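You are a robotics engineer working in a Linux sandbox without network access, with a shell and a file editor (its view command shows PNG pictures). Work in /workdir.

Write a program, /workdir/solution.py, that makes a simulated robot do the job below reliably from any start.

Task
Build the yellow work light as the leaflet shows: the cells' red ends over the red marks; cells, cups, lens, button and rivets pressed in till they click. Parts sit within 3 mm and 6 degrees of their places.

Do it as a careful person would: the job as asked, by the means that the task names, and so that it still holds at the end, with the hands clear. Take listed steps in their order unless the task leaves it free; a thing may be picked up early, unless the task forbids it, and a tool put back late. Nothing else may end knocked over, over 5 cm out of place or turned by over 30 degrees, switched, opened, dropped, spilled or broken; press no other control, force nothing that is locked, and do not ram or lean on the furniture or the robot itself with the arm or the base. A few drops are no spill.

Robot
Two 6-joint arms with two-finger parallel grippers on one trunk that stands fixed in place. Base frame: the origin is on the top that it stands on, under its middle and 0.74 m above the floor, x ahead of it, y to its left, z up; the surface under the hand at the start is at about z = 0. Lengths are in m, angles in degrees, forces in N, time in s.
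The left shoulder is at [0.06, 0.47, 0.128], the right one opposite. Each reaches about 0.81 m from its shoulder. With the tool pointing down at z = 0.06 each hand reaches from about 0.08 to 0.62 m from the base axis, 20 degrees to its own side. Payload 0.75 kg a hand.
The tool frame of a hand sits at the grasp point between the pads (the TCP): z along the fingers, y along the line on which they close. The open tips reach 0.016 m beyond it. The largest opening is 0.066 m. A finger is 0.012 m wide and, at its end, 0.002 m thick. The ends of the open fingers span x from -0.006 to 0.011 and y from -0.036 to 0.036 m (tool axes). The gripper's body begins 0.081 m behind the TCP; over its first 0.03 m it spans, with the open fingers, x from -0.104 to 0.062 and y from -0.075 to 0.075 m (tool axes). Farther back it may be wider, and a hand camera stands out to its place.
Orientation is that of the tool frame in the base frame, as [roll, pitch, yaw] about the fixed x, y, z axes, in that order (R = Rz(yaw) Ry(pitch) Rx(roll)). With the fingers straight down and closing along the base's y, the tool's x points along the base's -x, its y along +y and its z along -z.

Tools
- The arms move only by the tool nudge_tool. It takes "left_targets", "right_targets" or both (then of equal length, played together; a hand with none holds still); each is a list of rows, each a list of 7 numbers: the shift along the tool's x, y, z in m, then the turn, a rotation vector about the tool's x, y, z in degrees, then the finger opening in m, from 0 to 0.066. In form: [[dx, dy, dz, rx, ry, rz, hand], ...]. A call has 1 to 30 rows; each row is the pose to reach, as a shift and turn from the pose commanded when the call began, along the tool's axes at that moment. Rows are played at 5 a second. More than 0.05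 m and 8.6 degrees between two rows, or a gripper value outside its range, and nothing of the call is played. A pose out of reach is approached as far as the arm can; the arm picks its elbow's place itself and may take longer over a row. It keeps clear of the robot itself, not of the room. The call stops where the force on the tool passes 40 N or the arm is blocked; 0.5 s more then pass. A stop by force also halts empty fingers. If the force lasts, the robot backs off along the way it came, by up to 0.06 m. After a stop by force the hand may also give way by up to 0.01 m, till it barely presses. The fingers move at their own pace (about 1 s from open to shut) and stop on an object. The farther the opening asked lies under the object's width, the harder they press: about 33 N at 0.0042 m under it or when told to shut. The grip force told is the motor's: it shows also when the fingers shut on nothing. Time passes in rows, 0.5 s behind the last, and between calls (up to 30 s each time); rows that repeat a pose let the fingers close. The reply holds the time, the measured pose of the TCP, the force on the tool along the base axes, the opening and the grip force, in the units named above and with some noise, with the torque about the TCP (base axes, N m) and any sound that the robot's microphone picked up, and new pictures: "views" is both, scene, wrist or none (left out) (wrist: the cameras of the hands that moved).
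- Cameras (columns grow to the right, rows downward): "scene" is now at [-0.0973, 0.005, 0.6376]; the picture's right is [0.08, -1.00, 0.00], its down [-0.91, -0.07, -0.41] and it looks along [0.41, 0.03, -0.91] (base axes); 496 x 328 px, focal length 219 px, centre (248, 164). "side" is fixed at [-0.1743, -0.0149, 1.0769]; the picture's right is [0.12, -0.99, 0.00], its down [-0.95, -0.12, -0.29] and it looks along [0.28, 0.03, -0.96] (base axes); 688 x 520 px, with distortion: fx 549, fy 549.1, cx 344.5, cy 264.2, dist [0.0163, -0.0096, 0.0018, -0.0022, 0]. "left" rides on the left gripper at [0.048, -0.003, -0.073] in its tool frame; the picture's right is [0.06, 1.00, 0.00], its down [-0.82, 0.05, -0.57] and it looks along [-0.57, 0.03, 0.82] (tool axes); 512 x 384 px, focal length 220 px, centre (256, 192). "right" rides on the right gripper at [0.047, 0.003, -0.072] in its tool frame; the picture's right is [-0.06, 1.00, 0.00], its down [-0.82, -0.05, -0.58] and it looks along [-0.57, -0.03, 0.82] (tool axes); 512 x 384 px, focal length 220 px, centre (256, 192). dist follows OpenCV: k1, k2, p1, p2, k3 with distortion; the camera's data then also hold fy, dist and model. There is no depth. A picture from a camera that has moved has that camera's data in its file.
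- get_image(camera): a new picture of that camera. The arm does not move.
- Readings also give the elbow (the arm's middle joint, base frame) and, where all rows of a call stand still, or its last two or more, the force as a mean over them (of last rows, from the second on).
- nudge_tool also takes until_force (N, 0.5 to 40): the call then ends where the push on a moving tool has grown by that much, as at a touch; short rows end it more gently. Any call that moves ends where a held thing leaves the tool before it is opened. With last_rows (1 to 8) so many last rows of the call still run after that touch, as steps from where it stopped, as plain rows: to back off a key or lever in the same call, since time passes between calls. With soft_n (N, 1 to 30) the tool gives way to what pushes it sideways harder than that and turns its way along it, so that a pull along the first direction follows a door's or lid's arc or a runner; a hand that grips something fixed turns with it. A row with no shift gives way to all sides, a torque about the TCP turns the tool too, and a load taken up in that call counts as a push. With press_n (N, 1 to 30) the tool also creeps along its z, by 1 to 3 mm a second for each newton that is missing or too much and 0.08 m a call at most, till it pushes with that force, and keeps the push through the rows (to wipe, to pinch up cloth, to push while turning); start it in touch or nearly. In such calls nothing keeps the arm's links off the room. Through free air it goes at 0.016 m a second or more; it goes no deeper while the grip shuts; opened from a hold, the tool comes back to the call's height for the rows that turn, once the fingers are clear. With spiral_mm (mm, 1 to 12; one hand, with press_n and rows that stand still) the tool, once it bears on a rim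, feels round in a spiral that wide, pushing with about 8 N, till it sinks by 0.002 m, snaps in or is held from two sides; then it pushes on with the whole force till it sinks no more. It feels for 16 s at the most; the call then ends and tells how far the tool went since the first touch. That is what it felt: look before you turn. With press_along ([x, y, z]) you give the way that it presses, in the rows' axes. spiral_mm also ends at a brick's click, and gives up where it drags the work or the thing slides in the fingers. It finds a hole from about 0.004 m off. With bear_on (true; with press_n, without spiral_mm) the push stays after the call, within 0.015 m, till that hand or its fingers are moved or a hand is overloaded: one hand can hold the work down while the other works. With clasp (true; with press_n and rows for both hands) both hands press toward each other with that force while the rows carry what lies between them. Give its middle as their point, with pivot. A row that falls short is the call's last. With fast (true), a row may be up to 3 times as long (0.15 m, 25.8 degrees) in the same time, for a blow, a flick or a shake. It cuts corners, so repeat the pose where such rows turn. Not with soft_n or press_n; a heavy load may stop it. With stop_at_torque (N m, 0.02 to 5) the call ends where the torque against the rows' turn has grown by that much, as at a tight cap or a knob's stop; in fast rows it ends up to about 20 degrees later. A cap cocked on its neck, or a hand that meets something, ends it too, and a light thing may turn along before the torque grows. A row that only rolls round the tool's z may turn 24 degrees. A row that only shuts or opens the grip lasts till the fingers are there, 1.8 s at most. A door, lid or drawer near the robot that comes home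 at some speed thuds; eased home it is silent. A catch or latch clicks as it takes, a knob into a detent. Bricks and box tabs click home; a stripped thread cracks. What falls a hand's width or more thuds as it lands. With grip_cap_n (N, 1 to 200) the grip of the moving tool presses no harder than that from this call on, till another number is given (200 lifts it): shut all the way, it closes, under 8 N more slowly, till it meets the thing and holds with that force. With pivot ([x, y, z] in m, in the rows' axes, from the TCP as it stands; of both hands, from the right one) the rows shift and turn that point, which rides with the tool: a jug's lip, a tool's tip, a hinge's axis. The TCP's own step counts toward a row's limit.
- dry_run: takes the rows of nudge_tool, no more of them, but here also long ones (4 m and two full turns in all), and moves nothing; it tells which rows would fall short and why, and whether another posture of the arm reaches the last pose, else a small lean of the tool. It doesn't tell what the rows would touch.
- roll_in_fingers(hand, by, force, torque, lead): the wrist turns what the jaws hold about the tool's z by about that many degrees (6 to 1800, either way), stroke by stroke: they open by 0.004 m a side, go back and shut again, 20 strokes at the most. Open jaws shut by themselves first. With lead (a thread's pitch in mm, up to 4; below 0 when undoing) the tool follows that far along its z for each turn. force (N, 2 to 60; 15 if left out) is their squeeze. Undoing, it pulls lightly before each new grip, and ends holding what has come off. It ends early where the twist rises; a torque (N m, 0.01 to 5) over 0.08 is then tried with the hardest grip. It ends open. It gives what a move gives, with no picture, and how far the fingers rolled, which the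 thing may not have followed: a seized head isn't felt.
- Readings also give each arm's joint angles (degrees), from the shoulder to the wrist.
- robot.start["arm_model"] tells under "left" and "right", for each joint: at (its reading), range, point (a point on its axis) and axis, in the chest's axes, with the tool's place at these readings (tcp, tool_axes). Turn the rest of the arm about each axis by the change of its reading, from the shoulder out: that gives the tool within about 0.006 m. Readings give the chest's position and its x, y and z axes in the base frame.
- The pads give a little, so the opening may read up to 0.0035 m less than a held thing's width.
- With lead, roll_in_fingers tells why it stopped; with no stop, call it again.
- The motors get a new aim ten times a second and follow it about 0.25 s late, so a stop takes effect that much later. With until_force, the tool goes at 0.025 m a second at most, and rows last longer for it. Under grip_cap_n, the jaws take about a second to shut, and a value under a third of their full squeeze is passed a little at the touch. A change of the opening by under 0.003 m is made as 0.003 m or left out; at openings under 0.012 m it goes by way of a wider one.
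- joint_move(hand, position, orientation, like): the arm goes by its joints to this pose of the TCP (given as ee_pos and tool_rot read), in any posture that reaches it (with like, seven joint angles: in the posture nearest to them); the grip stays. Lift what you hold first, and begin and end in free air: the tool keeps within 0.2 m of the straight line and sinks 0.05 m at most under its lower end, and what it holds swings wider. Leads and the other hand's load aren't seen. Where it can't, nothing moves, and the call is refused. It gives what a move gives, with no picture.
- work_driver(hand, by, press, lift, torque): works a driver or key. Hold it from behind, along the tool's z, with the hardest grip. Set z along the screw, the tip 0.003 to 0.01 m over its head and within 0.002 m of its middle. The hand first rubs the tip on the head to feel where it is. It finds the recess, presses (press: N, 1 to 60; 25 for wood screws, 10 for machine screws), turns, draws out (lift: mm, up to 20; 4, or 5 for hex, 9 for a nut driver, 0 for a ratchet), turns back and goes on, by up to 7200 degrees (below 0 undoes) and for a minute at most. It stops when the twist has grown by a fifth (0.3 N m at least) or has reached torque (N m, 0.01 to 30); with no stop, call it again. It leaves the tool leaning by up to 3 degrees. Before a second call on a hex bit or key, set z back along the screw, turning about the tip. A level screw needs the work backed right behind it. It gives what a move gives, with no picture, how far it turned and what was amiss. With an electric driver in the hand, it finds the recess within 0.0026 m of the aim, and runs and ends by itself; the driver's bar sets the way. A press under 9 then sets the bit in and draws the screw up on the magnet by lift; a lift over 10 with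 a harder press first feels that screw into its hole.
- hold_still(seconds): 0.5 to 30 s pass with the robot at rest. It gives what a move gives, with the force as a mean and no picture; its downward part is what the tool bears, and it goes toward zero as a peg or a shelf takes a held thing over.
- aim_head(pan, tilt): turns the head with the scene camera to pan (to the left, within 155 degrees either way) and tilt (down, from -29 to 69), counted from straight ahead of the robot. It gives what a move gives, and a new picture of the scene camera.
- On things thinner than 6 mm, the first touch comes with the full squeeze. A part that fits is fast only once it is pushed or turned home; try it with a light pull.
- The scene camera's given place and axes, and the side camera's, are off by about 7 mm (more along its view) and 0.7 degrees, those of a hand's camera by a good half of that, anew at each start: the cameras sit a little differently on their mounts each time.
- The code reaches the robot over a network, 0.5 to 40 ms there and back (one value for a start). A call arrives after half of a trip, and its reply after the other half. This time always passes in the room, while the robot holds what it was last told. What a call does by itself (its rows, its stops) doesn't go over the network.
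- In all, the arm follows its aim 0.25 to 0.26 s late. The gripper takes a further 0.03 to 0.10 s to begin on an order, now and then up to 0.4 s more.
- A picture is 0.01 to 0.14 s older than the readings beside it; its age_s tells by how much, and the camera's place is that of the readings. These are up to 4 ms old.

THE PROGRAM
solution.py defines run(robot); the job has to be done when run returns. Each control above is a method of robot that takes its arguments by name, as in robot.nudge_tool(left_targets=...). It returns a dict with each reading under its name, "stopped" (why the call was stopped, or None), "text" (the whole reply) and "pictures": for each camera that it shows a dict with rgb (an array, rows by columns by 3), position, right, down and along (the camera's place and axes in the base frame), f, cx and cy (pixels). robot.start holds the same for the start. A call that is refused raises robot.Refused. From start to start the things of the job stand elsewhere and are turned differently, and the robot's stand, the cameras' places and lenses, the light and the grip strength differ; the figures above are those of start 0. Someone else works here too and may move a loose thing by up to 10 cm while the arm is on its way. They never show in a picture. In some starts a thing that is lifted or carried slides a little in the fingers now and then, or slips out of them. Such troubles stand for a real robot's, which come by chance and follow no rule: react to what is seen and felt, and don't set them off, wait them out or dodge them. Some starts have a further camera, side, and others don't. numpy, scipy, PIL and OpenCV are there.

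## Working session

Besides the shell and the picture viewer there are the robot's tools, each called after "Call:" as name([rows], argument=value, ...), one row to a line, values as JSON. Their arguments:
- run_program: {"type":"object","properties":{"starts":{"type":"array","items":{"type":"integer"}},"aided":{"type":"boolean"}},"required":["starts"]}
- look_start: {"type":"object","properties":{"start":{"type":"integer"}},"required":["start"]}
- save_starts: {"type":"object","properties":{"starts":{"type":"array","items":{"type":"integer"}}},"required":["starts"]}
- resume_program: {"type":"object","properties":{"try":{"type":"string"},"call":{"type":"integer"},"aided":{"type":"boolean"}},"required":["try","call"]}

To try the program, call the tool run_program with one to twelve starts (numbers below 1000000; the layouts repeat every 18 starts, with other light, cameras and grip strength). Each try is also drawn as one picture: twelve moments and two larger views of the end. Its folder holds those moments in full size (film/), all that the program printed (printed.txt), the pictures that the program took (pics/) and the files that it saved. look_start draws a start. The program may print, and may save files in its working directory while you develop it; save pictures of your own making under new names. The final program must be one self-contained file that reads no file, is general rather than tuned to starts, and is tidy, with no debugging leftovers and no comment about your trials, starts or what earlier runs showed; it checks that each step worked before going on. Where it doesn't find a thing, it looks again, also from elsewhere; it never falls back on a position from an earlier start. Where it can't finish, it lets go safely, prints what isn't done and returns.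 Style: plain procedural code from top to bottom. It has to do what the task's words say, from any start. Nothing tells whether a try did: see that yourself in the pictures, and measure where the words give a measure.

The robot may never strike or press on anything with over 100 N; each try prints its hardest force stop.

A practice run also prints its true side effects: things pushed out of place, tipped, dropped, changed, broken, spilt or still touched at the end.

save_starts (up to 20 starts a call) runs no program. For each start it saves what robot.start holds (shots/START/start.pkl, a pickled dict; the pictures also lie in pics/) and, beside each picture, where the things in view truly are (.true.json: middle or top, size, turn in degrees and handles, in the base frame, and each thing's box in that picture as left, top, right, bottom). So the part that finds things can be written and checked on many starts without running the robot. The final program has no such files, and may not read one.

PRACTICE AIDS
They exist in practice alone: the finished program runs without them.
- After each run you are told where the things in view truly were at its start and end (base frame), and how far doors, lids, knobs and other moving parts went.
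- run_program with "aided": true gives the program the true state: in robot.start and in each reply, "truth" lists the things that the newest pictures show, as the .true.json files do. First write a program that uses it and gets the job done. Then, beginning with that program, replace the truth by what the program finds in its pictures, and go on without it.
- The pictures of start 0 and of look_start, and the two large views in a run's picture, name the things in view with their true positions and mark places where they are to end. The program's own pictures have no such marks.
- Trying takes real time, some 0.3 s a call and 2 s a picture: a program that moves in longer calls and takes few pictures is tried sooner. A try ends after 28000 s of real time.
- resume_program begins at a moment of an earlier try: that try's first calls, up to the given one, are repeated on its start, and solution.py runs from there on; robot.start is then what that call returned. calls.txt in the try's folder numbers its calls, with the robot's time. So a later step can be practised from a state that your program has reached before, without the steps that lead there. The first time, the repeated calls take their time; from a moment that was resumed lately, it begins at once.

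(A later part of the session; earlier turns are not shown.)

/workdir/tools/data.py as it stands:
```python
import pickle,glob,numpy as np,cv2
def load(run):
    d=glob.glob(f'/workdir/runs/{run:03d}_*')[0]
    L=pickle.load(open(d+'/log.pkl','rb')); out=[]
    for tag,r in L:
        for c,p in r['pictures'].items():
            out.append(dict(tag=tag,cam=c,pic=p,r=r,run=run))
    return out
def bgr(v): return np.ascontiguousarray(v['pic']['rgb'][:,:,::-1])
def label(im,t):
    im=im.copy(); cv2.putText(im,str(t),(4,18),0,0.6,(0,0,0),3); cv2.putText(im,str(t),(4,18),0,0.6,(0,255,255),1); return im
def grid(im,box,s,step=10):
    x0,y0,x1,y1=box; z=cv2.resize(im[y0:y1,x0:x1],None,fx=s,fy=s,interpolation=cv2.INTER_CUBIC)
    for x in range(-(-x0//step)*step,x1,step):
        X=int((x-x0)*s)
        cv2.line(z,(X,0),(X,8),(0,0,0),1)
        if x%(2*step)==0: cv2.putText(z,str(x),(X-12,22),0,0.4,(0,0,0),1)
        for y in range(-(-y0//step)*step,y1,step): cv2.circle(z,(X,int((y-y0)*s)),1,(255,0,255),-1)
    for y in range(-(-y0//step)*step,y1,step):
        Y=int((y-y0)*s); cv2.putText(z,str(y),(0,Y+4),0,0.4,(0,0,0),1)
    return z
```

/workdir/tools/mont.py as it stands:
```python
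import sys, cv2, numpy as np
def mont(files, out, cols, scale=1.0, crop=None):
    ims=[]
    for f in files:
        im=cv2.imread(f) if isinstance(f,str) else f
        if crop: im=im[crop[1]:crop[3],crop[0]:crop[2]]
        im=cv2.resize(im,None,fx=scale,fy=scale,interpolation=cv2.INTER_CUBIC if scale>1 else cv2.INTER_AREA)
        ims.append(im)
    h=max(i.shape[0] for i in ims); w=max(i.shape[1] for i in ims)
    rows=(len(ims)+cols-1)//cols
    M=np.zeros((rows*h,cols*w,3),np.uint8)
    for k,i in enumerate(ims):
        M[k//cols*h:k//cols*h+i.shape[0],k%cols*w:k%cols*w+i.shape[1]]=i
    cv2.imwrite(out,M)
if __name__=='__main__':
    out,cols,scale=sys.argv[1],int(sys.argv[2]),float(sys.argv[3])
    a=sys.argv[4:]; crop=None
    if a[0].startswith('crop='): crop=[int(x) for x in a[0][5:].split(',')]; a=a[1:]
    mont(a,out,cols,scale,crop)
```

```bash
cd /workdir; cat src/60_look.py src/70_plan.py
```

```text
# ---------------------------------------------------------------------------------------------
# Close looks with a hand's camera
# ---------------------------------------------------------------------------------------------

REACHES = (6, 4, 3, 2.5, 2, 2)
ROUND = ("cup", "button")


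def nominal_mount(hand):
    side = np.sign(SHOULDERS[hand][1])
    right, along = unit(np.array([0.0595 * side, 0.998, 0])), unit(np.array([-0.574, 0.0343 * side, 0.818]))
    mount = shift(47.5, -3 * side, -72.5)
    mount[:3, :3] = Rotation.from_matrix(np.array([right, np.cross(along, right), along]).T).as_matrix()
    return mount


def look(job, arm):
    picture = play(job, arm, [arm["aim"]], views="wrist")["pictures"][arm["hand"]]
    view = make_view(picture, tool(arm) @ arm["mount"])
    hide_fingers(view, arm["mount"], arm["opening"])
    arm["optics"] = {key: view[key] for key in ("f", "centre", "open")}
    if arm["held"]:
        arm["held"]["pose"] = tool(arm) @ arm["hold"]
    return dict(view, picture=picture, hand=arm["hand"])


def neighbours(job, thing):
    return [(shape_of(other), other["pose"]) for other in job["things"] if other is not thing and other["sure"]
            and np.linalg.norm(other["pose"][:2, 3] - thing["pose"][:2, 3]) < 45 + reach_of(other) + reach_of(thing)]


def reach_of(thing):
    return FOOTPRINTS[thing["kind"]][0] / 2


def on_light(job, kind, pose):
    if kind in ("back", "stand"):
        return False
    x, y, z = apply(inv(job["back"]["pose"]), pose[:3, 3])
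    return abs(x) < 105 and abs(y) < 28 and z > 8


def resting(job, kind, pose):
    """The belief that a thing rests on the table, the stand or the light, about where the pose puts it."""
    if on_light(job, kind, pose):
        return belief(pose, (6, 6, 3, 3, 3, 5 if len(SHAPES[kind]["boxes"]) else 0.1), pose)
    foot = pose @ inv(lying(kind))
    gap = min([np.linalg.norm(np.maximum(abs(apply(inv(stand["pose"]), foot[:3, 3])[:2]) - (90, 40), 0))
               for stand in things_of(job, "stand") if kind != "stand"], default=99)
    leaning = kind == "cell" and gap < 33
    level = flat(foot[0, 3], foot[1, 3], heading(foot[:, 0]), 6 if gap == 0 else 2 * leaning)
    spread = (20, 20, 2.5 if gap < 10 or leaning else 1, 0.5, 8 if leaning else 0.5, 0.1 if kind in ROUND else 15)
    return belief(level @ lying(kind), spread, level)


def search_turns(job, thing, radius):
    """By which angles a thing may be turned from how it is thought to lie."""
    kind = thing["kind"]
    if kind in ROUND or radius < 20 or on_light(job, kind, thing["pose"]):
        return (0,)
    circle = 180 if kind in ("switch", "lens") else 360
    if radius > 50 or kind in ("switch", "rivet"):
        return range(0, circle, 6 if reach_of(thing) > 50 else 15)
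    return [flip + yaw for flip in range(0, 180 if thing["sure"] else circle, 180) for yaw in (0, -4, 4, -8, 8)]


def pictured(job, pose):
    """Whether a find lies behind the leaflet's foot, and so is only a drawing on it."""
    x, y, _ = apply(inv(job["leaflet"]), pose[:3, 3])
    return x > 15 and abs(y) < 205


def best_fit(job, view, thing, radius):
    """Seeks a thing within `radius` of where it is thought to be."""
    kind, solid, others = thing["kind"], shape_of(thing), neighbours(job, thing)
    view = dict(view, open=view["open"].copy())
    for twin in things_of(job, kind):
        if twin is not thing and twin["sure"] and (radius > 28 or not thing["sure"]):
            hide(view, apply(twin["pose"], skin(kind)))
    starts = [slide(view, solid, footing(thing) @ turn(z=yaw) @ lying(kind), radius, others)
              for yaw in search_turns(job, thing, radius)]
    fits = []
    for _, pose in sorted(starts, key=lambda start: pictured(job, start[1]) - start[0])[:3]:
        level, certainty = resting(job, kind, pose)
        fits.append(refine(view, solid, pose, (shift(*(thing["pose"] - level)[:2, 3]) @ level, certainty), others, REACHES))
    return max(fits, key=merit)


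def locate(job, view, thing, radius, least=None):
    """Sets a thing's pose from a picture, and tells whether it was found there."""
    fit = best_fit(job, view, thing, radius)
    found = fit["score"] > (least or (0.48 if reach_of(thing) > 30 else 0.55)) and fit["count"] > 9 and not pictured(job, fit["pose"])
    if found:
        thing.update(pose=fit["pose"], sure=True, certainty=fit["certainty"], seer=view["hand"])
    return found


def in_sight(view, thing):
    """The share of a thing that lies in the open part of a picture."""
    local = apply(inv(view["pose"]) @ thing["pose"], skin(thing["kind"]))
    return np.mean(sample(view["open"], project(view, local)) * (local[:, 2] > 30) * (np.linalg.norm(local, axis=1) < 330))


def seen_by(job, thing, hand):
    """Whether this hand measured the thing. The two arms agree at the light, but not far from it."""
    return thing is job["back"] or thing["sure"] and thing["seer"] == hand


def locate_around(job, view, point):
    """Finds the things near a point that this hand has not measured yet."""
    for thing in sorted(job["things"], key=lambda thing: -reach_of(thing)):
        near = np.linalg.norm(thing["pose"][:2, 3] - point[:2]) < 130 + reach_of(thing)
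        if near and not seen_by(job, thing, view["hand"]) and in_sight(view, thing) > (0.5 if reach_of(thing) > 50 else 0.9):
            locate(job, view, thing, 28)


def viewpoints(job, arm, point, distance, leans, margin=12):
    """The clear poses from which the camera sees a point from above, with their joint angles and leans."""
    points, around, found = moving_points(arm), obstacles(job, arm["held"]), []
    for lean, roll in leans:
        for yaw in range(0, 360, 30):
            pose = shift(*point) @ turn(z=yaw) @ turn(y=180 - lean) @ turn(x=roll) @ shift(0.14 * distance - 47.5, 0, 72.5 - distance)
            q, swept = joints_for(arm, pose), apply(pose, points)
            if suits(arm, pose, 5) and swept[:, 2].min() > 30 + margin and clearance(around, swept, margin) >= margin:
                found.append((pose, q, np.hypot(lean, roll)))
    return found


def look_at(job, arm, thing, distance=165, margin=12):
    """Takes a picture of a thing, a long one lying across it."""
    def cost(choice):
        pose, q, lean = choice
        lengthwise = abs(pose[:3, 0] @ footing(thing)[:3, 0]) * (reach_of(thing) > 30)
        return lean / 12 + abs(q - arm["joints"])[3:].max() / 150 + abs(q[5]) / 150 + 3 * lengthwise ** 2

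    for leans in (((0, 0), (15, 0), (0, -15), (0, 15)), ((30, 0), (15, -25), (15, 25), (-15, 0), (42, 0))):
        for farther in (0, 45):
            choices = viewpoints(job, arm, footing(thing)[:3, 3], distance + farther, leans, margin)
            if choices:
                travel(job, arm, min(choices, key=cost)[0], margin, 0.7)
                return look(job, arm)
    raise Trouble("the %s cannot be looked at" % thing["kind"])


def nearer_arm(job, thing):
    return min(job["arms"].values(), key=lambda arm: np.linalg.norm(SHOULDERS[arm["hand"]] - thing["pose"][:3, 3]) - 150 * arm["known"])


def take_turn(job, arm):
    for other in job["arms"].values():
        if other is not arm:
            park(job, other)


def forget(job, thing):
    job["things"] = [other for other in job["things"] if other is not thing]


def seek(job, arm, thing):
    """Looks closely at a thing and at what lies round it, and from farther off if it is not where it was."""
    take_turn(job, arm)
    for distance, radius in ((165, 28), (215, 50), (255, 110)):
        view = look_at(job, arm, thing, distance + reach_of(thing) / 5)
        found = locate(job, view, thing, radius)
        locate_around(job, view, thing["pose"][:3, 3])
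        if found:
            return radius < 50 or locate(job, look_at(job, arm, thing, 165 + reach_of(thing) / 5), thing, 28)
    return False


def sweep(job, kind):
    """Looks the table over with the hands' cameras, spot by spot, till a thing of this kind is known."""
    for x, y in ((x, y * side) for side in SIDES[::-1] for x, y in ((170, 110), (370, 110), (400, 370), (190, 290))):
        spot = {"kind": kind, "pose": shift(x, y) @ lying(kind)}
        arm = nearer_arm(job, spot)
        take_turn(job, arm)
        take_stock(job, look_at(job, arm, spot, 280))
        if things_of(job, kind):
            return


def inspect(job, arm, thing):
    """Makes sure of a loose thing. One that is not there, or never was where a hand can go, is forgotten."""
    try:
        found = seek(job, arm, thing)
    except Trouble:
        if thing["sure"]:
            raise
        found = False
    if not found:
        forget(job, thing)
        job["refuted"].append((thing["kind"], footing(thing)[:2, 3]))
    return found


def find_hold(job, arm, view):
    """Measures how the part sits in the fingers. That it has slid or pivoted is believed only if that fits clearly better."""
    thing, pose, pads = arm["held"], tool(arm) @ arm["hold"], tool(arm) @ shift(3.5, 0, 10)
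    thing["pose"], long = pose, reach_of(thing) > 30
    solid, others = shape_of(thing), neighbours(job, thing)
    axes = pads @ turn(y=heading(-pads[2, (2, 0)]))
    starts = [slide(view, solid, pads @ turn(y=pitch) @ inv(pads) @ pose, 10 if long else 6, others, axes[:3, (0, 2)].T * [[long], [1]])
              for pitch in ((0, -5, 5, -10, 10, -15, 15) if long else (0,))]
    fits = [(1.12, refine(view, solid, pose, belief(pose, (0.5 + 0.5 * long, 0.25, 0.4, 0.5, 0.5, 0.5), axes), others, REACHES))]
    spread = (2, 0.25, 1.5, 0.5, 2, 0.5) if long else (0.4, 0.25, 1.5, 0.5, 0.5, 0.5)
    for _, start in [(0, pose)] + sorted(starts, key=lambda start: -start[0])[:2]:
        fits.append((1, refine(view, solid, start, belief(start, spread, axes), others, REACHES)))
    fit = max(fits, key=lambda pair: pair[0] * merit(pair[1]))[1]
    if fit["score"] > 0.45:
        thing["pose"], arm["hold"] = fit["pose"], inv(tool(arm)) @ fit["pose"]


# ---------------------------------------------------------------------------------------------
# Learning where an arm truly is, from pictures of the light's back
# ---------------------------------------------------------------------------------------------

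def solve_arm(arm, sightings, place, spread):
    """The joints' offsets and the camera's seat that explain the sightings, and the back's place with them."""
    def mounted(x):
        return stepped(TIP, x[9:]) @ inv(TIP) @ arm["first mount"]

    def misses(x):
        eye, back = mounted(x), flat(*(place + x[:3]))
        return np.concatenate([weights @ step_between(seen, inv(forward(arm["hand"], q + x[3:9]) @ eye) @ back)
                               for q, seen, weights in sightings] + [x / spreads])

    spreads = np.r_[spread, spread, spread / 3, 1, 1.5, 1.5, 3, 3, 3, 0.2, 0.2, 0.4, 0.5, 0.5, 0.3]
    x = least_squares(misses, least_squares(misses, np.zeros(15), method="lm").x, loss="soft_l1", f_scale=2, x_scale="jac", max_nfev=15).x
    arm["offsets"], arm["mount"] = x[3:9], mounted(x)
    return flat(*(place + x[:3])), np.sqrt(np.mean(misses(x) ** 2))


def sight_back(job, arm, view, radius, turns, heights):
    """The back's pose in a picture, without trusting the arm: as a pose, and as a sighting for solve_arm."""
    back = job["back"]
    starts = [slide(view, shape_of(back), raised(back["pose"], z) @ turn(z=yaw), radius) for yaw in turns for z in heights]
    fits = [refine(view, shape_of(back), pose, belief(pose, (30, 30, 30, 10, 10, 10)), reaches=(9, 7, 6) + REACHES)
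            for _, pose in sorted(starts, key=lambda start: -start[0])[:4]]
    fit = max(fits, key=merit)
    if fit["score"] < 0.5 or fit["count"] < 40:
        return None, None
    noise = 0.3 * np.linalg.inv(fit["certainty"] + 1e-4 * np.eye(6)) + np.diag([0.2, 0.2, 0.2, 0.05, 0.05, 0.05]) ** 2
    return fit["pose"], (arm["joints"], inv(view["pose"]) @ fit["pose"], np.linalg.inv(np.linalg.cholesky(noise)))


def spread_out(choices, count):
    """So many viewpoints whose wrists differ most, in the order of the hand's turn."""
    if not choices:
        return []
    wrists = np.array([q[3:] * (1, 1.5, 0.35) for _, q, _ in choices])
    chosen = [int(np.linalg.norm(wrists - wrists.mean(axis=0), axis=1).argmax())]
    while len(chosen) < min(count, len(choices)):
        chosen.append(int(np.linalg.norm(wrists[:, None] - wrists[chosen], axis=2).min(axis=1).argmax()))
    return sorted((choices[number] for number in chosen), key=lambda choice: choice[1][5])


def calibrate(job, arm):
    """Tells whether the arm is known now; if not, all stays as it was."""
    back, before = job["back"], job["back"]["pose"]
    take_turn(job, arm)
    view = look_at(job, arm, back, 215, 30)
    arm["mount"] = arm["first mount"] = fit_mount(view["picture"], nominal_mount(arm["hand"]), arm["opening"])
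    turns = [flip + yaw for flip in (0, 180) for yaw in (-8, -4, 0, 4, 8)]
    pose, sighting = sight_back(job, arm, look(job, arm), 66, turns, (-12, 0, 12))
    if pose is None:
        return False
    known, spread = (before, 0.6) if back["sure"] else (pose, 100)
    place, sightings = np.r_[known[:2, 3], heading(known[:, 0])], [sighting]
    back["pose"], misfit = solve_arm(arm, sightings, place, spread)
    choices = []
    for leans in (((0, 0), (22, 0), (-12, 0), (8, -20), (8, 20)), ((35, 0), (-25, 0), (25, -22), (25, 22), (0, -32), (0, 32))):
        choices += viewpoints(job, arm, raised(back["pose"], 15)[:3, 3], 175, leans, 18) if len(choices) < 15 else []
    for goal, _, _ in spread_out(choices, 6):
        travel(job, arm, goal, 15, 0.6)
        pose, sighting = sight_back(job, arm, look(job, arm), 30, (-3, 0, 3), (0,))
        if pose is not None:
            sightings.append(sighting)
            back["pose"], misfit = solve_arm(arm, sightings, place, spread)
    if len(sightings) >= 4 and misfit < 4:
        back["sure"] = arm["known"] = True
    else:
        back["pose"], arm["offsets"] = before, np.zeros(6)
    return arm["known"]


# ---------------------------------------------------------------------------------------------
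# Choosing grips and places
# ---------------------------------------------------------------------------------------------

# A part that cannot be taken to its seat at a lower cost is first laid down elsewhere.
DEAREST = 18


def grasps(kind):
    """The tool's poses in a part's axes that grip it, each with its cost and the part's width there."""
    grip, leans = GRIPS[kind], (0, 10, -10, 20, -20, 30, -30) + (39, -39, 45) * (kind == "rivet")
    ways = [(0, grip["width"], np.eye(4), 0)]
    if kind == "cell":
        ways += [(DEAREST, grip["width"], np.eye(4), 12 * side) for side in SIDES]
    if kind == "rivet":
        ways += [(4.8, grip["width"], np.eye(4), 12 * side) for side in SIDES] + [(DEAREST, 23, shift(7) @ turn(z=90), 0)]
    for (cost, width, way, roll), lean, along, spin in product(ways, leans, grip["alongs"], range(0, 360, grip["spin"])):
        sine, depth = np.sin(lean * RAD), grip["contact"] - grip["low"] - abs(roll) * (width + 10) / 160
        tip = shift(along + depth * sine, 0, grip["contact"]) @ turn(x=roll) @ shift(z=5 * abs(sine) - depth)
        yield (cost + abs(lean) / 8 + abs(along - grip["alongs"][0]) / 15, width,
               inv(lying(kind)) @ way @ turn(z=spin) @ tip @ turn(y=180 - lean) @ inv(TIP))


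def pose_cost(arm, pose, opening, around, headroom, overlap=1):
    """How ill a pose suits an arm: infinite if it is out of reach, or the fingers overlap something by more than allowed."""
    if not suits(arm, pose, 4) or not suits(arm, raised(pose, headroom), 1):
        return np.inf
    q, points = joints_for(arm, pose), apply(pose, hand_points(opening))
    body = min(clearance(around, points[:len(BODY)], 7), points[:len(BODY), 2].min() - 3)
    gap = clearance(around, points[len(BODY):], body) if body > -1 else -np.inf
    repeats = sum(np.linalg.norm((pose - tried)[:3] * (50, 50, 50, 1)) < 25 for tried in arm["tried"])
    awkward = max(0, 48 - q[2]) / 8 + max(0, 30 - q[4]) / 8 + abs(q[5]) / 200
    return (7 - gap) ** 2 / 5 + 10 * (gap < -1) + awkward + 1.5 * repeats if gap > -overlap else np.inf


def admitted(job, arm, pose, opening):
    """Whether the robot, which keeps clear of itself, lets a hand come to a pose beside its own arm's base."""
    inward = (SHOULDERS[arm["hand"]] - pose[:3, 3]) * (1, 1, 0)
    rows = rows_for(dict(arm, grip=opening), [joints_for(arm, shift(*3 * unit(inward)) @ pose)])
    return np.linalg.norm(inward) > 220 or "no clear posture" not in job["robot"].dry_run(**rows)["text"]


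def plan(job, thing, pose, targets, limit=np.inf):
    """The best arm, grasp, opening and target for bringing a part from a pose to one of the targets, or None."""
    around, best = obstacles(job, thing), None
    for arm in (arm for arm in job["arms"].values() if arm["known"]):
        for cost, width, grasp in grasps(thing["kind"]):
            if cost >= limit:
                continue
            extra, opening = min((pose_cost(arm, pose @ grasp, width + room, around, 70, 5) + (11 - room) / 4, min(width + room, 66))
                                 for room in (11, 6, 4))
            for target in targets if cost + extra < limit and admitted(job, arm, pose @ grasp, opening) else ():
                camera = apply(target @ grasp, (60, 0, 0)) - job["back"]["pose"][:3, 3]
                total = cost + extra + min(np.linalg.norm(camera[:2]), 160) / 80 + 5 * ((target @ grasp)[2, 0] < -0.6)
                total += pose_cost(arm, target @ grasp, width + 6, around, 45) if total < limit else 0
                if total < limit:
                    limit = total
                    best = {"cost": total, "arm": arm, "grasp": grasp, "width": width, "opening": opening, "target": target}
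    return best


def seats(job, kind, seat):
    """The equal poses at which the fingers can leave a part in its seat."""
    above = job["back"]["pose"] @ raised(seat, FITS[kind]["release"])
    return [above @ turn(z=spin) for spin in range(0, 360, FITS[kind]["spin"])]


def spines(places, length):
    """Points along the middle of a footprint, for rows of x, y and heading."""
    along = np.linspace(-length / 2, length / 2, int(length / 25) + 2)
    x, y, yaw = places.T[..., None]
    return np.dstack([x + along * np.cos(yaw * RAD), y + along * np.sin(yaw * RAD), 4 + 0 * x * along])


def from_shoulder(hand, points):
    return np.linalg.norm(points[..., :2] - SHOULDERS[hand][:2], axis=-1)


def grid(xs, ys, yaws):
    return np.stack(np.meshgrid(xs, ys, yaws), axis=-1).reshape(-1, 3).astype(float)


def choose_site(job):
    """Where to build the light so that the fewest parts have to be handled twice, and what lies in the way there."""
    back = job["back"]
    places = np.vstack([np.r_[back["pose"][:2, 3], heading(back["pose"][:, 0])],
                        grid(range(154, 400, 12), range(-156, 157, 12), range(0, 180, 15))])
    middle, ends = spines(places, 170), spines(places, 192)[:, (0, -1)]
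    far = {hand: from_shoulder(hand, ends).max(axis=1) for hand in SHOULDERS}
    cost = 1.2 * (np.arange(len(places)) > 0) + np.maximum(np.minimum(*far.values()) - 480, 0) / 100
    cost += 100 * (np.maximum(*far.values()) > 690) + 100 * (np.minimum(*far.values()) > 560)
    cost[1:] += 100 * (from_shoulder(nearer_arm(job, back)["hand"], places[1:]) > 545)
    fixed = obstacles(job, *job["things"])
    for obstacle, room in zip(fixed, (110, 60, 80, 80, 75, 60)):
        cost += np.maximum(room - ground_gaps(obstacle, middle).min(axis=1), 0) / 5
    gaps = []
    for thing in (thing for thing in job["things"] if thing is not back):
        gap = ground_gaps((shape_of(thing), inv(thing["pose"]), 0), middle).min(axis=1) - 30
        gap[0] = 99
        gaps.append((thing, gap))
        cost += (100 if thing["kind"] == "stand" else 1.1) * (gap < 14) + 0.3 * ramp(-gap, -30, -14)
        if thing["kind"] != "stand":
            cost += np.min([np.maximum(ramp(far[hand], 552, 580), ramp(from_shoulder(hand, thing["pose"][:3, 3]), 560, 600))
                            for hand in SHOULDERS], axis=0)
    best = cost.argmin()
    return flat(*places[best]), sorted(((gap[best], thing) for thing, gap in gaps if gap[best] < 40), key=lambda pair: pair[0])


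def free_spots(job, thing, site):
    """Poses on the bare table, clear of the site, that suit a part which is to go there."""
    kind = thing["kind"]
    length, width = FOOTPRINTS[kind][:2]
    places = grid(range(110, 440, 20), range(-400, 401, 20), (0,) if kind in ROUND else range(0, 360, 30))
    middle = spines(places, length - width)
    around = obstacles(job, thing) + [(SHAPES["back"], inv(site), 10)]
    gap = np.min([ground_gaps(obstacle, middle).min(axis=1) - obstacle[2] for obstacle in around], axis=0) - width / 2
    near = min(SHOULDERS, key=lambda hand: from_shoulder(hand, site[:3, 3]))
    serving = [hand for hand in SHOULDERS if hand == near or from_shoulder(hand, spines(np.array(
        [np.r_[site[:2, 3], heading(site[:, 0])]]), 192)).max() < 560]
    reach = np.min([from_shoulder(hand, places) for hand in serving], axis=0)
    fetch = from_shoulder(nearer_arm(job, thing)["hand"], places)
    cost = (np.maximum(50 - gap, 0) / 10 + np.maximum(abs(reach - 400) - 90, 0) / 15 + np.maximum(fetch - 520, 0) / 15
            + np.linalg.norm(places[:, :2] - footing(thing)[:2, 3], axis=1) / 150)
    while True:
        best = np.where(gap > 12, cost, np.inf).argmin()
        if gap[best] <= 12:
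            return
        here = np.linalg.norm(places[:, :2] - places[best, :2], axis=1)
        yield [flat(*place) @ lying(kind) for place in places[(here < 1) & (gap > max(12, min(gap[best], 50) - 10))]]
        gap[here < 45] = 0


def plan_aside(job, thing, site, then=None):
    """A plan for laying a part on a free spot, from which it can go to one of the poses `then`, or None."""
    for spots in islice(free_spots(job, thing, site), 10):
        if then:
            onward = [(choice["cost"], spot) for spot in spots if (choice := plan(job, thing, spot, then, DEAREST - 2))]
            spots = [spot for cost, spot in onward if cost < min(cost for cost, _ in onward) + 1.5]
        elif thing["kind"] not in ROUND:
            spots = sorted(spots, key=lambda spot: np.linalg.norm(step_between(thing["pose"], spot)[3:]))[:5]
        spots = [spot @ turn(z=spin) for spot in spots for spin in (range(0, 360, 45) if thing["kind"] in ROUND else (0,))]
        if spots and (choice := plan(job, thing, thing["pose"], spots)):
            return choice
    return None
```

```bash
cd /workdir; cat src/80_work.py src/90_run.py
```

```text
# ---------------------------------------------------------------------------------------------
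# Picking up, laying down and pressing in
# ---------------------------------------------------------------------------------------------

ASIDES = [(0, 0), (0, 0), (0, 0), (1, 0.7), (-1, -0.7), (-1, 0.7), (1, -0.7)]


def pick(job, thing, choice):
    arm, grasp, kind = choice["arm"], choice["grasp"], thing["kind"]
    hover = apply(thing["pose"], skin(kind))[:, 2].max() - apply(thing["pose"] @ grasp, TIP[:3, 3])[2] + 10
    arm["tried"] += [thing["pose"] @ grasp, choice["target"] @ grasp]
    take_turn(job, arm)
    if not seen_by(job, thing, arm["hand"]):
        locate_around(job, look_at(job, arm, thing), thing["pose"][:3, 3])
    arm["grip"] = choice["opening"]
    travel(job, arm, raised(thing["pose"] @ grasp, hover + 8))
    run_up(job, arm, raised(thing["pose"] @ grasp, hover))
    if not locate(job, look(job, arm), thing, 9, 0.4):
        raise Trouble("the %s has moved" % kind)
    goal = thing["pose"] @ grasp
    align(job, arm, raised(goal, hover), TIP[:3, 3], 1.3)
    sink(job, arm, goal)
    if height_over(arm, goal) > 3:
        rise(job, arm, hover)
        raise Trouble("the fingers did not get round the %s" % kind)
    set_grip(job, arm, 0)
    arm.update(held=thing, width=choice["width"], hold=inv(stepped(grasp, step_between(goal, tool(arm)) * (1, 0, 1, 0, 1, 0))))
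    if not on_light(job, kind, thing["pose"]):
        thing["home"] = thing["pose"]
    check_hold(arm)
    rise(job, arm, 22)
    check_hold(arm)
    find_hold(job, arm, look(job, arm))


def let_go(job, arm, height):
    """Opens a little, but not so far that the fingers' backs bear on anything, and goes up."""
    thing = arm["held"]
    thing["pose"], arm["held"] = tool(arm) @ arm["hold"], None
    set_grip(job, arm, arm["width"] + 6)
    if arm["opening"] < arm["grip"] - 0.8:
        set_grip(job, arm, arm["opening"] - 3.2)
    rise(job, arm, height)
    set_grip(job, arm, 66)


def lay_down(job, arm, target):
    thing = arm["held"]
    travel(job, arm, raised(target, 20) @ inv(arm["hold"]))
    find_hold(job, arm, look(job, arm))
    run_up(job, arm, raised(target, 10) @ inv(arm["hold"]))
    sink(job, arm, raised(target, -2) @ inv(arm["hold"]))
    ease_off(job, arm)
    let_go(job, arm, apply(target, skin(thing["kind"]))[:, 2].max() + 20)
    thing["pose"] = resting(job, thing["kind"], thing["pose"])[0]
    locate(job, look(job, arm), thing, 12)


def set_aside(job, thing, site, then=None):
    thing["troubles"] = thing.get("troubles", 0) + 1
    choice = plan_aside(job, thing, site, then)
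    if choice is None:
        raise Trouble("the %s cannot be gripped" % thing["kind"])
    pick(job, thing, choice)
    lay_down(job, choice["arm"], choice["target"])
    thing.update(troubles=0, laid=True)


def put_back(job, arm):
    """Lays the held part where it came from, or on another free spot."""
    thing = arm["held"]
    around = obstacles(job, thing)
    for spots in chain([[thing["home"]]], islice(free_spots(job, thing, job["back"]["pose"]), 10)):
        costs = [pose_cost(arm, spot @ inv(arm["hold"]), arm["width"] + 7, around, 45) for spot in spots]
        if min(costs) < np.inf:
            return lay_down(job, arm, spots[np.argmin(costs)])
    raise Trouble("there is no room for the %s" % thing["kind"])


def feel(job, arm):
    """Feels round in a small spiral for the way in."""
    play(job, arm, [arm["aim"]] * 2, press_n=6, spiral_mm=3, press_along=(-tool(arm)[2, :3]).tolist())
    arm.update(aim=arm["joints"], adrift=True)


def press(job, arm, forces):
    """Bears straight down with the fingertips, harder and harder, till something clicks."""
    aim, q, clicks = aim_at(arm, arm["joints"]), arm["joints"] + arm["offsets"], job["clicks"]
    levers = np.array([((tool(arm) - forward(arm["hand"], q + step)) @ TIP)[2, 3] for step in np.eye(6) * 0.01]) / (10 * RAD)
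    for force in forces:
        reply = play(job, arm, [aim + GIVE * levers * (force - less) for less in (3, 0, 0)])
        if job["clicks"] > clicks or reply["stopped"]:
            break
    ease_off(job, arm)


def track_light(job, view):
    """Corrects the light's pose as far as a picture adds to what is known."""
    back = job["back"]
    fit = refine(view, shape_of(back), back["pose"], belief(back["pose"], (1, 1, 1, 0.3, 0.3, 0.3)), neighbours(job, back), (4, 3, 2.5, 2))
    if fit["score"] > 0.4 and fit["count"] > 15:
        back["pose"] = fit["pose"]


def doubt_at(point, certainty):
    """How far sideways a point of the light may be off, where a picture gives its pose this certainty."""
    lever = np.c_[np.eye(3), np.cross(np.eye(3), point).T * RAD][:2]
    return np.sqrt(np.linalg.eigvalsh(lever @ np.linalg.inv(certainty / 8 + belief(np.eye(4), (5, 5, 2, 1, 1, 3))[1]) @ lever.T).max())


def foresee(job, arm, pose):
    """The certainty that a picture from this pose would give of the light, past the held part."""
    back, view = job["back"], dict(arm["optics"], pose=pose @ arm["mount"])
    lines = outline(view, shape_of(back), back["pose"], [(shape_of(arm["held"]), pose @ arm["hold"])])
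    seen = inv(view["pose"]) @ back["pose"]
    slopes = edge_slopes(view, seen, lines["edges"][:, :3], image_normals(view, seen, lines["edges"])[1])
    return 0.6 * slopes.T @ (slopes * lines["weight"][:, None])


def find_light(job, view):
    job["light lost"] = not (locate(job, view, job["back"], 10) or locate(job, view, job["back"], 28))
    return not job["light lost"]


def sight_seat(job, arm, goal, seat):
    """Looks at the light past the held part, from near the pose at which the part goes in."""
    back, around, choices = job["back"], obstacles(job, arm["held"]), []
    beside = unit(goal[:3, 1] * (1, 1, 0))
    for forth, aside in ((forth, aside) for forth in (-15, 15, 50, 85) for aside in (0, -60, 60)):
        pose = within_reach(arm, shift(*(forth * np.cross((0, 0, 1), beside) + aside * beside)) @ raised(goal, 30))
        if suits(arm, pose, 0) and clearance(around, apply(pose, moving_points(arm)), 8) >= 8:
            choices.append((doubt_at(seat, foresee(job, arm, pose)), np.hypot(forth, aside) / 250, pose))
    for doubt, _, pose in sorted(choices, key=lambda choice: sum(choice[:2]))[:3]:
        travel(job, arm, pose, easing=0.6)
        if find_light(job, look(job, arm)) and doubt_at(seat, back["certainty"]) < doubt + 1.2:
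            return
    raise Trouble("the %s's seat is not in sight" % arm["held"]["kind"])


def held_level(job, arm, place):
    """Whether the held part is still level. One that has pivoted on a wall would jam if it were pressed."""
    find_hold(job, arm, look(job, arm))
    return (arm["held"]["pose"] @ inv(job["back"]["pose"] @ place))[2, 2] > np.cos(4 * RAD)


def correct_depth(arm, early):
    """A part that touches down too early lies farther along the camera's line of sight than was thought."""
    sight = unit((arm["hold"] - arm["mount"])[:3, 3])
    drop = -tool(arm)[2, :3] @ sight
    if drop > 0.5 and early > 0:
        arm["hold"] = shift(*sight * min(early, 5) / drop) @ arm["hold"]


def insert(job, arm, place):
    """Brings the held part between its guides, presses it if it is to click, and lets go."""
    back, kind, clicks = job["back"], arm["held"]["kind"], job["clicks"]
    fit = FITS[kind]
    hover, pressed, presses = fit["entry"] - fit["release"] + 5, fit["clicks"] and not fit["release"], 0

    def goal(height, aside=(0, 0)):
        return back["pose"] @ shift(*aside, height) @ place @ inv(arm["hold"])

    def under(height):
        return job["clicks"] > clicks or height_over(arm, goal(-fit["release"])) < height

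    for attempt, aside in enumerate(ASIDES):
        sight_seat(job, arm, goal(hover), place[:3, 3])
        travel(job, arm, goal(hover + 5), 4)
        run_up(job, arm, goal(hover))
        view = look(job, arm)
        find_hold(job, arm, view)
        track_light(job, view)
        align(job, arm, goal(hover, aside), arm["hold"][:3, 3], 0.6)
        sink(job, arm, goal(0 if fit["release"] else -2, aside))
        check_hold(arm)
        if not under(fit["guided"]) and attempt % 2:
            feel(job, arm)
        elif kind == "rivet":
            correct_depth(arm, height_over(arm, goal(hover - 5.5)))
        if pressed and job["clicks"] == clicks and under(max(fit["guided"], 6)) and (kind != "cell" or held_level(job, arm, place)):
            press(job, arm, (10, 17, 24, 31))
            presses += 1
        if job["clicks"] > clicks or under(fit["snug"] + 0.25 * attempt) and (attempt or not pressed):
            return let_go(job, arm, 45)
        rise(job, arm, 10 - height_over(arm, goal(hover)))
        if presses == 3:
            break
    raise Trouble("the %s does not go in" % kind)


def tamp(job, thing):
    """Presses a part that stands in its guides with the fingertips."""
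    kind, back = thing["kind"], job["back"]
    top = apply(inv(back["pose"]), thing["pose"][:3, 3] * (1, 1, 0) + (0, 0, apply(thing["pose"], skin(kind))[:, 2].max()))
    opening, around = 12 if kind == "cup" else 0, obstacles(job, thing)
    choices = [(arm, shift(*top) @ turn(z=yaw) @ turn(y=180 - lean) @ inv(TIP), lean)
               for arm in job["arms"].values() for yaw in range(0, 360, 30) for lean in (0, 12, -12, 24)]
    costs = [pose_cost(arm, back["pose"] @ place, opening, around, 40) + abs(lean) / 4
             + np.linalg.norm(step_between(tool(arm), back["pose"] @ place)) / 150 for arm, place, lean in choices]
    if min(costs) == np.inf:
        raise Trouble("the %s cannot be pressed" % kind)
    arm, place, _ = choices[np.argmin(costs)]
    arm["tried"].append(back["pose"] @ place)
    take_turn(job, arm)
    arm["grip"] = opening
    travel(job, arm, raised(back["pose"] @ place, 22))
    clicks, meant = job["clicks"], inv(back["pose"]) @ thing["pose"]
    if not find_light(job, look(job, arm)):
        raise Trouble("the light is not where it was")
    thing["pose"] = back["pose"] @ meant
    run_up(job, arm, raised(back["pose"] @ place, 8))
    align(job, arm, raised(back["pose"] @ place, 8), TIP[:3, 3], 1.2)
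    sink(job, arm, raised(back["pose"] @ place, -14))
    if job["clicks"] == clicks:
        press(job, arm, (12, 19, 26, 33, 50))
    rise(job, arm, 45)
    set_grip(job, arm, 66)


def add_to_light(job, thing, seat):
    back, (x, y, z) = job["back"], seat[:3, 3]
    if thing["kind"] == "cell":
        added = [box(x - 32.3, x + 20.3, -6.5, 6.5, 5, 19, "green", False), box(x + 20.3, x + 32.3, -6.5, 6.5, 5, 19, "red", False)]
    else:
        added = [(kind, tuple(np.add(size, (x, y, z, x, y, z) if kind == "box" else (x, y, z, z, 0, 0))), surface, edges)
                 for kind, size, surface, edges in SOLIDS[form_of(thing)] if (kind, surface) != ("box", "hole")]
    back["solids"] = back.get("solids", SOLIDS["back"]) + added
    back["shape"] = shape(back["solids"], 2.5)
    forget(job, thing)
    job["left"][thing["kind"]] -= 1
    for arm in job["arms"].values():
        arm["tried"] = []


def next_part(job, kind):
    """The part to take next: one that was left on the light, else the least tried and nearest."""
    misled = sum(kind == other for other, _ in job["refuted"]) % 4 > 1
    for search in (sweep, survey) if misled else (survey, sweep):
        if not things_of(job, kind):
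            search(job, kind)
    if not things_of(job, kind):
        job["refuted"] = []
        raise Trouble("no %s is in sight" % kind)
    return min(things_of(job, kind), key=lambda thing: (
        not on_light(job, kind, thing["pose"]), thing.get("troubles", 0),
        from_shoulder(nearer_arm(job, thing)["hand"], thing["pose"][:3, 3]) * (not thing.get("laid"))))


def lies_home(job, view, thing, seat):
    """Whether a picture leaves no doubt that a part lies level and down on its seat."""
    if not locate(job, view, thing, 6):
        return True
    off = step_between(job["back"]["pose"] @ seat, thing["pose"])
    return off[2] < 2.8 and (inv(job["back"]["pose"]) @ thing["pose"])[2, 2] > np.cos(3.5 * RAD)


def fit_part(job, kind, seat):
    """One go at a step of the leaflet; tells whether the step is done."""
    if np.linalg.norm((job["site"] - job["back"]["pose"])[:2, 3]) > 40 and not any(prepare_site(job) for _ in range(8)):
        return False
    thing = next_part(job, kind)
    if not inspect(job, nearer_arm(job, thing), thing):
        return False
    targets = seats(job, kind, seat)
    choice = plan(job, thing, thing["pose"], targets, DEAREST)
    if choice is None:
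        set_aside(job, thing, job["back"]["pose"], targets)
        return False
    arm, place = choice["arm"], inv(job["back"]["pose"]) @ choice["target"]
    pick(job, thing, choice)
    clicks = job["clicks"]
    insert(job, arm, place)
    view = look(job, arm)
    track_light(job, view)
    if FITS[kind]["clicks"] and job["clicks"] == clicks:
        tamp(job, thing)
    done = job["clicks"] > clicks if FITS[kind]["clicks"] else lies_home(job, view, thing, seat)
    if done:
        add_to_light(job, thing, seat)
    return done


def regain_light(job):
    """Finds the light again, with the head's camera if a hand's does not, and with it what lies on it."""
    back, before = job["back"], job["back"]["pose"]
    riders = [thing for thing in job["things"] if on_light(job, thing["kind"], thing["pose"])]
    if not seek(job, nearer_arm(job, back), back):
        back["pose"] = glimpse(job, "back" if job["left"]["front"] else "front", before)
        if not seek(job, nearer_arm(job, back), back):
            back["pose"] = before
            raise Trouble("the light is not in sight")
    for thing in riders:
        thing["pose"] = back["pose"] @ inv(before) @ thing["pose"]
    job["light lost"] = False


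def recover(job):
    """Frees the hands after a trouble, and finds the light again if it was lost."""
    for arm in job["arms"].values():
        thing = arm["held"]
        if thing and not holding(arm):
            thing.update(pose=resting(job, thing["kind"], tool(arm) @ arm["hold"])[0], sure=False)
            arm["held"] = None
            rise(job, arm, 35)
        if arm["held"]:
            put_back(job, arm)
        elif arm["grip"] < 66:
            rise(job, arm, 20)
            set_grip(job, arm, 66)
    if job["light lost"]:
        regain_light(job)


def prepare_site(job):
    """One go at getting the back to where it can be built on; tells whether it is there."""
    back = job["back"]
    site, near = choose_site(job)
    if np.linalg.norm(step_between(site, back["pose"])[[0, 1, 5]]) < 12:
        job["site"] = site
        return True
    arm = nearer_arm(job, back)
    for gap, thing in near:
        if not thing["sure"]:
            inspect(job, arm, thing)
            return False
    if near and near[0][0] < 14:
        if inspect(job, arm, near[0][1]):
            set_aside(job, near[0][1], site)
        return False
    choice = plan(job, back, back["pose"], [site, site @ turn(z=180)])
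    if choice is None:
        raise Trouble("the back cannot be gripped")
    job["light lost"] = True
    pick(job, back, choice)
    lay_down(job, choice["arm"], choice["target"])
    job["light lost"], job["site"] = False, site
    return True


def persist(job, tries, step, *details):
    for _ in range(tries):
        try:
            recover(job)
            if step(job, *details):
                return True
        except Trouble as trouble:
            print("Trying again:", trouble)
    return False


def find_back(job):
    back = job["back"] = next_part(job, "back")
    if not calibrate(job, nearer_arm(job, back)):
        forget(job, back)
    return back["sure"]


def correct_head(job):
    """Learns from the back, whose place is known now, how far off the head's camera is."""
    bias = (job["back"]["pose"] - glimpse(job, "back", job["back"]["pose"]))[:3, 3]
    if np.linalg.norm(bias) < 50:
        job["bias"], job["leaflet"] = bias, shift(*bias) @ job["leaflet"]
        for thing in job["things"]:
            thing["pose"] = thing["pose"] if thing["sure"] else shift(*bias) @ thing["pose"]
    return True


def ready_arms(job):
    job["light lost"] = not all(arm["known"] or calibrate(job, arm) for arm in job["arms"].values())
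    return not job["light lost"]


def new_job(robot):
    arms = {hand: {"hand": hand, "offsets": np.zeros(6), "mount": nominal_mount(hand), "known": False,
                   "grip": 66.0, "adrift": True, "held": None, "tried": []} for hand in SHOULDERS}
    job = {"robot": robot, "arms": arms, "things": [], "refuted": [], "bias": np.zeros(3), "leaflet": flat(470, 0, 0),
           "leaflet seen": False, "light lost": False, "clicks": 0,
           "left": {kind: max(1, sum(kind == step[0] for step in STEPS)) for kind in FOOTPRINTS}}
    take_readings(job, robot.start)
    for arm in arms.values():
        arm["aim"] = arm["joints"]
    return job


def build(job, steps):
    """Works through the leaflet's steps, and gives those that are left."""
    while steps and persist(job, 14, fit_part, *steps[0]):
        steps = steps[1:]
    return steps


def run(robot):
    job = new_job(robot)
    ready = all(persist(job, tries, step) for tries, step in ((4, find_back), (2, correct_head), (16, prepare_site), (3, ready_arms)))
    left = build(job, STEPS) if ready else STEPS
    job["light lost"] = False
    persist(job, 3, clear_hands)
    print("Not done: " + ", ".join(kind for kind, _ in left) if left else "The work light is built.")
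```

```bash
cd /workdir; cat tools/mk.sh; cat tools/snap.py | head -60; ls tools; for d in runs/02[123]_*; do echo -n "$d "; grep -E "solve (left|right) [4-7]" $d/trace.txt | awk '{m[$4]=$7} END {printf "%s %s\n", m["left"], m["right"]}'; done
```

```text
#!/bin/bash
# mk.sh [stop step] [resume checkpoint]; mk.sh final
cd /workdir
if [ "$1" = final ]; then cat src/[0-9]*.py > solution.py; else
(cat src/[0-9]*.py tools/hooks.py; echo "_STOP, _RESUME = ${1:-99}, '$2'") > solution.py; fi
python3 -c "import ast;ast.parse(open('solution.py').read())" && wc -l solution.py
import sys,glob,pickle,os,time
sys.path.insert(0,'/workdir/tools')
exec(''.join(open(f).read() for f in sorted(glob.glob('/workdir/src/[0-9]*.py'))))
from mont import mont
from data import label
np.set_printoptions(precision=2,suppress=True,linewidth=200)
_C={}
def rundir(run,start=None): return glob.glob(f'/workdir/runs/{run:03d}_start{"*" if start is None else start}')[0]
def snaps(d):
    if d not in _C: _C.clear(); _C[d]=pickle.load(open(d+'/snaps.pkl','rb'))
    return _C[d]
def renew(job):
    b=job.get('back')
    if b and 'solids' in b:
        n=min(i for i,x in enumerate(b['solids']) if x[2]=='green'); b['solids']=SOLIDS['back']+b['solids'][n:]; b['shape']=shape(b['solids'],2.5)
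def snap(d,call):
    S=snaps(d); k=[i for i,s in enumerate(S) if s[0]>=call][0]; n,h,st,pic,tr=S[k]; job=pickle.loads(st); arm=job['arms'][h]; renew(job)
    F=sorted((f for f in glob.glob(f'{d}/pics/*.png') if f.endswith(('left.png','right.png')) and not os.path.basename(f).startswith('000')),key=lambda f:int(os.path.basename(f).split('_')[0]))
    pic=dict(pic,rgb=cv2.imread(F[k])[:,:,::-1]); view=make_view(pic,tool(arm)@arm['mount']); hide_fingers(view,arm['mount'],arm['opening']); view['picture']=pic; view['call']=n; view['truth']=tr
    return job,arm,view
def overlay(view,items,s=2,box=None,txt=''):
    """items: (solid,pose,others,colour)"""
    im=cv2.resize(np.ascontiguousarray(view['picture']['rgb'][:,:,::-1]),None,fx=s,fy=s,interpolation=cv2.INTER_CUBIC)
    for solid,pose,others,col in items:
        L=outline(view,solid,pose,others)
        for p in project(view,apply(inv(view['pose'])@pose,L['edges'][:,:3])): cv2.circle(im,tuple(int(v) for v in (p+.5)*s*16-8),16,col,-1,cv2.LINE_AA,4)
    if box is not None: im=im[int(box[1]*s):int(box[3]*s),int(box[0]*s):int(box[2]*s)]
    return label(im,f"{view['call']} {txt}")
def show(job,arm,view,s=2,box=None,txt=''):
    return overlay(view,[(shape_of(t),t['pose'],neighbours(job,t),(0,0,255) if t is arm['held'] else (0,255,0) if t['sure'] else (255,0,255)) for t in job['things'] if np.linalg.norm(t['pose'][:3,3]-view['pose'][:3,3])<330],s,box,txt)
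if __name__=='__main__':
    d=rundir(int(sys.argv[1]),int(sys.argv[2])); s=float(sys.argv[3]); ims=[]
    for c in sys.argv[4:]:
        job,arm,view=snap(d,int(c)); ims.append(show(job,arm,view,s,(0,0,512,int(os.environ.get('H',300)))))
    mont(ims,'/workdir/v/a.png',max(1,int(1600/512/s)))
ba_back.py
base.py
cups.py
data.py
dev.py
ed.py
held.py
holds.py
holdset.py
hooks.py
kin.py
mk.sh
mock.py
mont.py
pfit.py
snap.py
tr.sh
truth.py
zoom.py
runs/021_start59 1.12 0.65
runs/021_start60 0.54 1.00
runs/021_start61 0.83 1.05
runs/021_start62 2.67 0.89
runs/021_start63 1.63 2.73
runs/021_start64 1.61 1.37
runs/021_start65 1.54 0.94
runs/021_start68 1.58 1.93
runs/021_start70 1.05 1.34
runs/021_start87 0.60 1.49
runs/021_start89 2.01 0.85
runs/021_start90 1.98 0.92
runs/022_start73 3.22 1.17
runs/022_start74 1.64 2.12
runs/022_start75 1.49 1.84
runs/022_start76 0.88 1.79
runs/022_start77 0.95 0.57
runs/022_start78 0.39 0.95
runs/022_start79 1.04 1.31
runs/022_start80 2.64 2.23
runs/022_start81 0.88 2.48
runs/022_start82 0.94 1.55
runs/022_start83 1.61 0.99
runs/022_start84 0.74 1.31
runs/023_start73 3.47 0.99
runs/023_start85 2.41 1.05
runs/023_start86 1.09 1.47
runs/023_start88 2.42 1.39
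runs/023_start91 4.21 1.72
runs/023_start92 0.74 1.74
runs/023_start93 1.13 1.71
runs/023_start94 1.53 1.89
runs/023_start95 1.05 0.68
runs/023_start96 0.61 1.27
runs/023_start97 0.77 1.00
runs/023_start98 2.95 0.94
```

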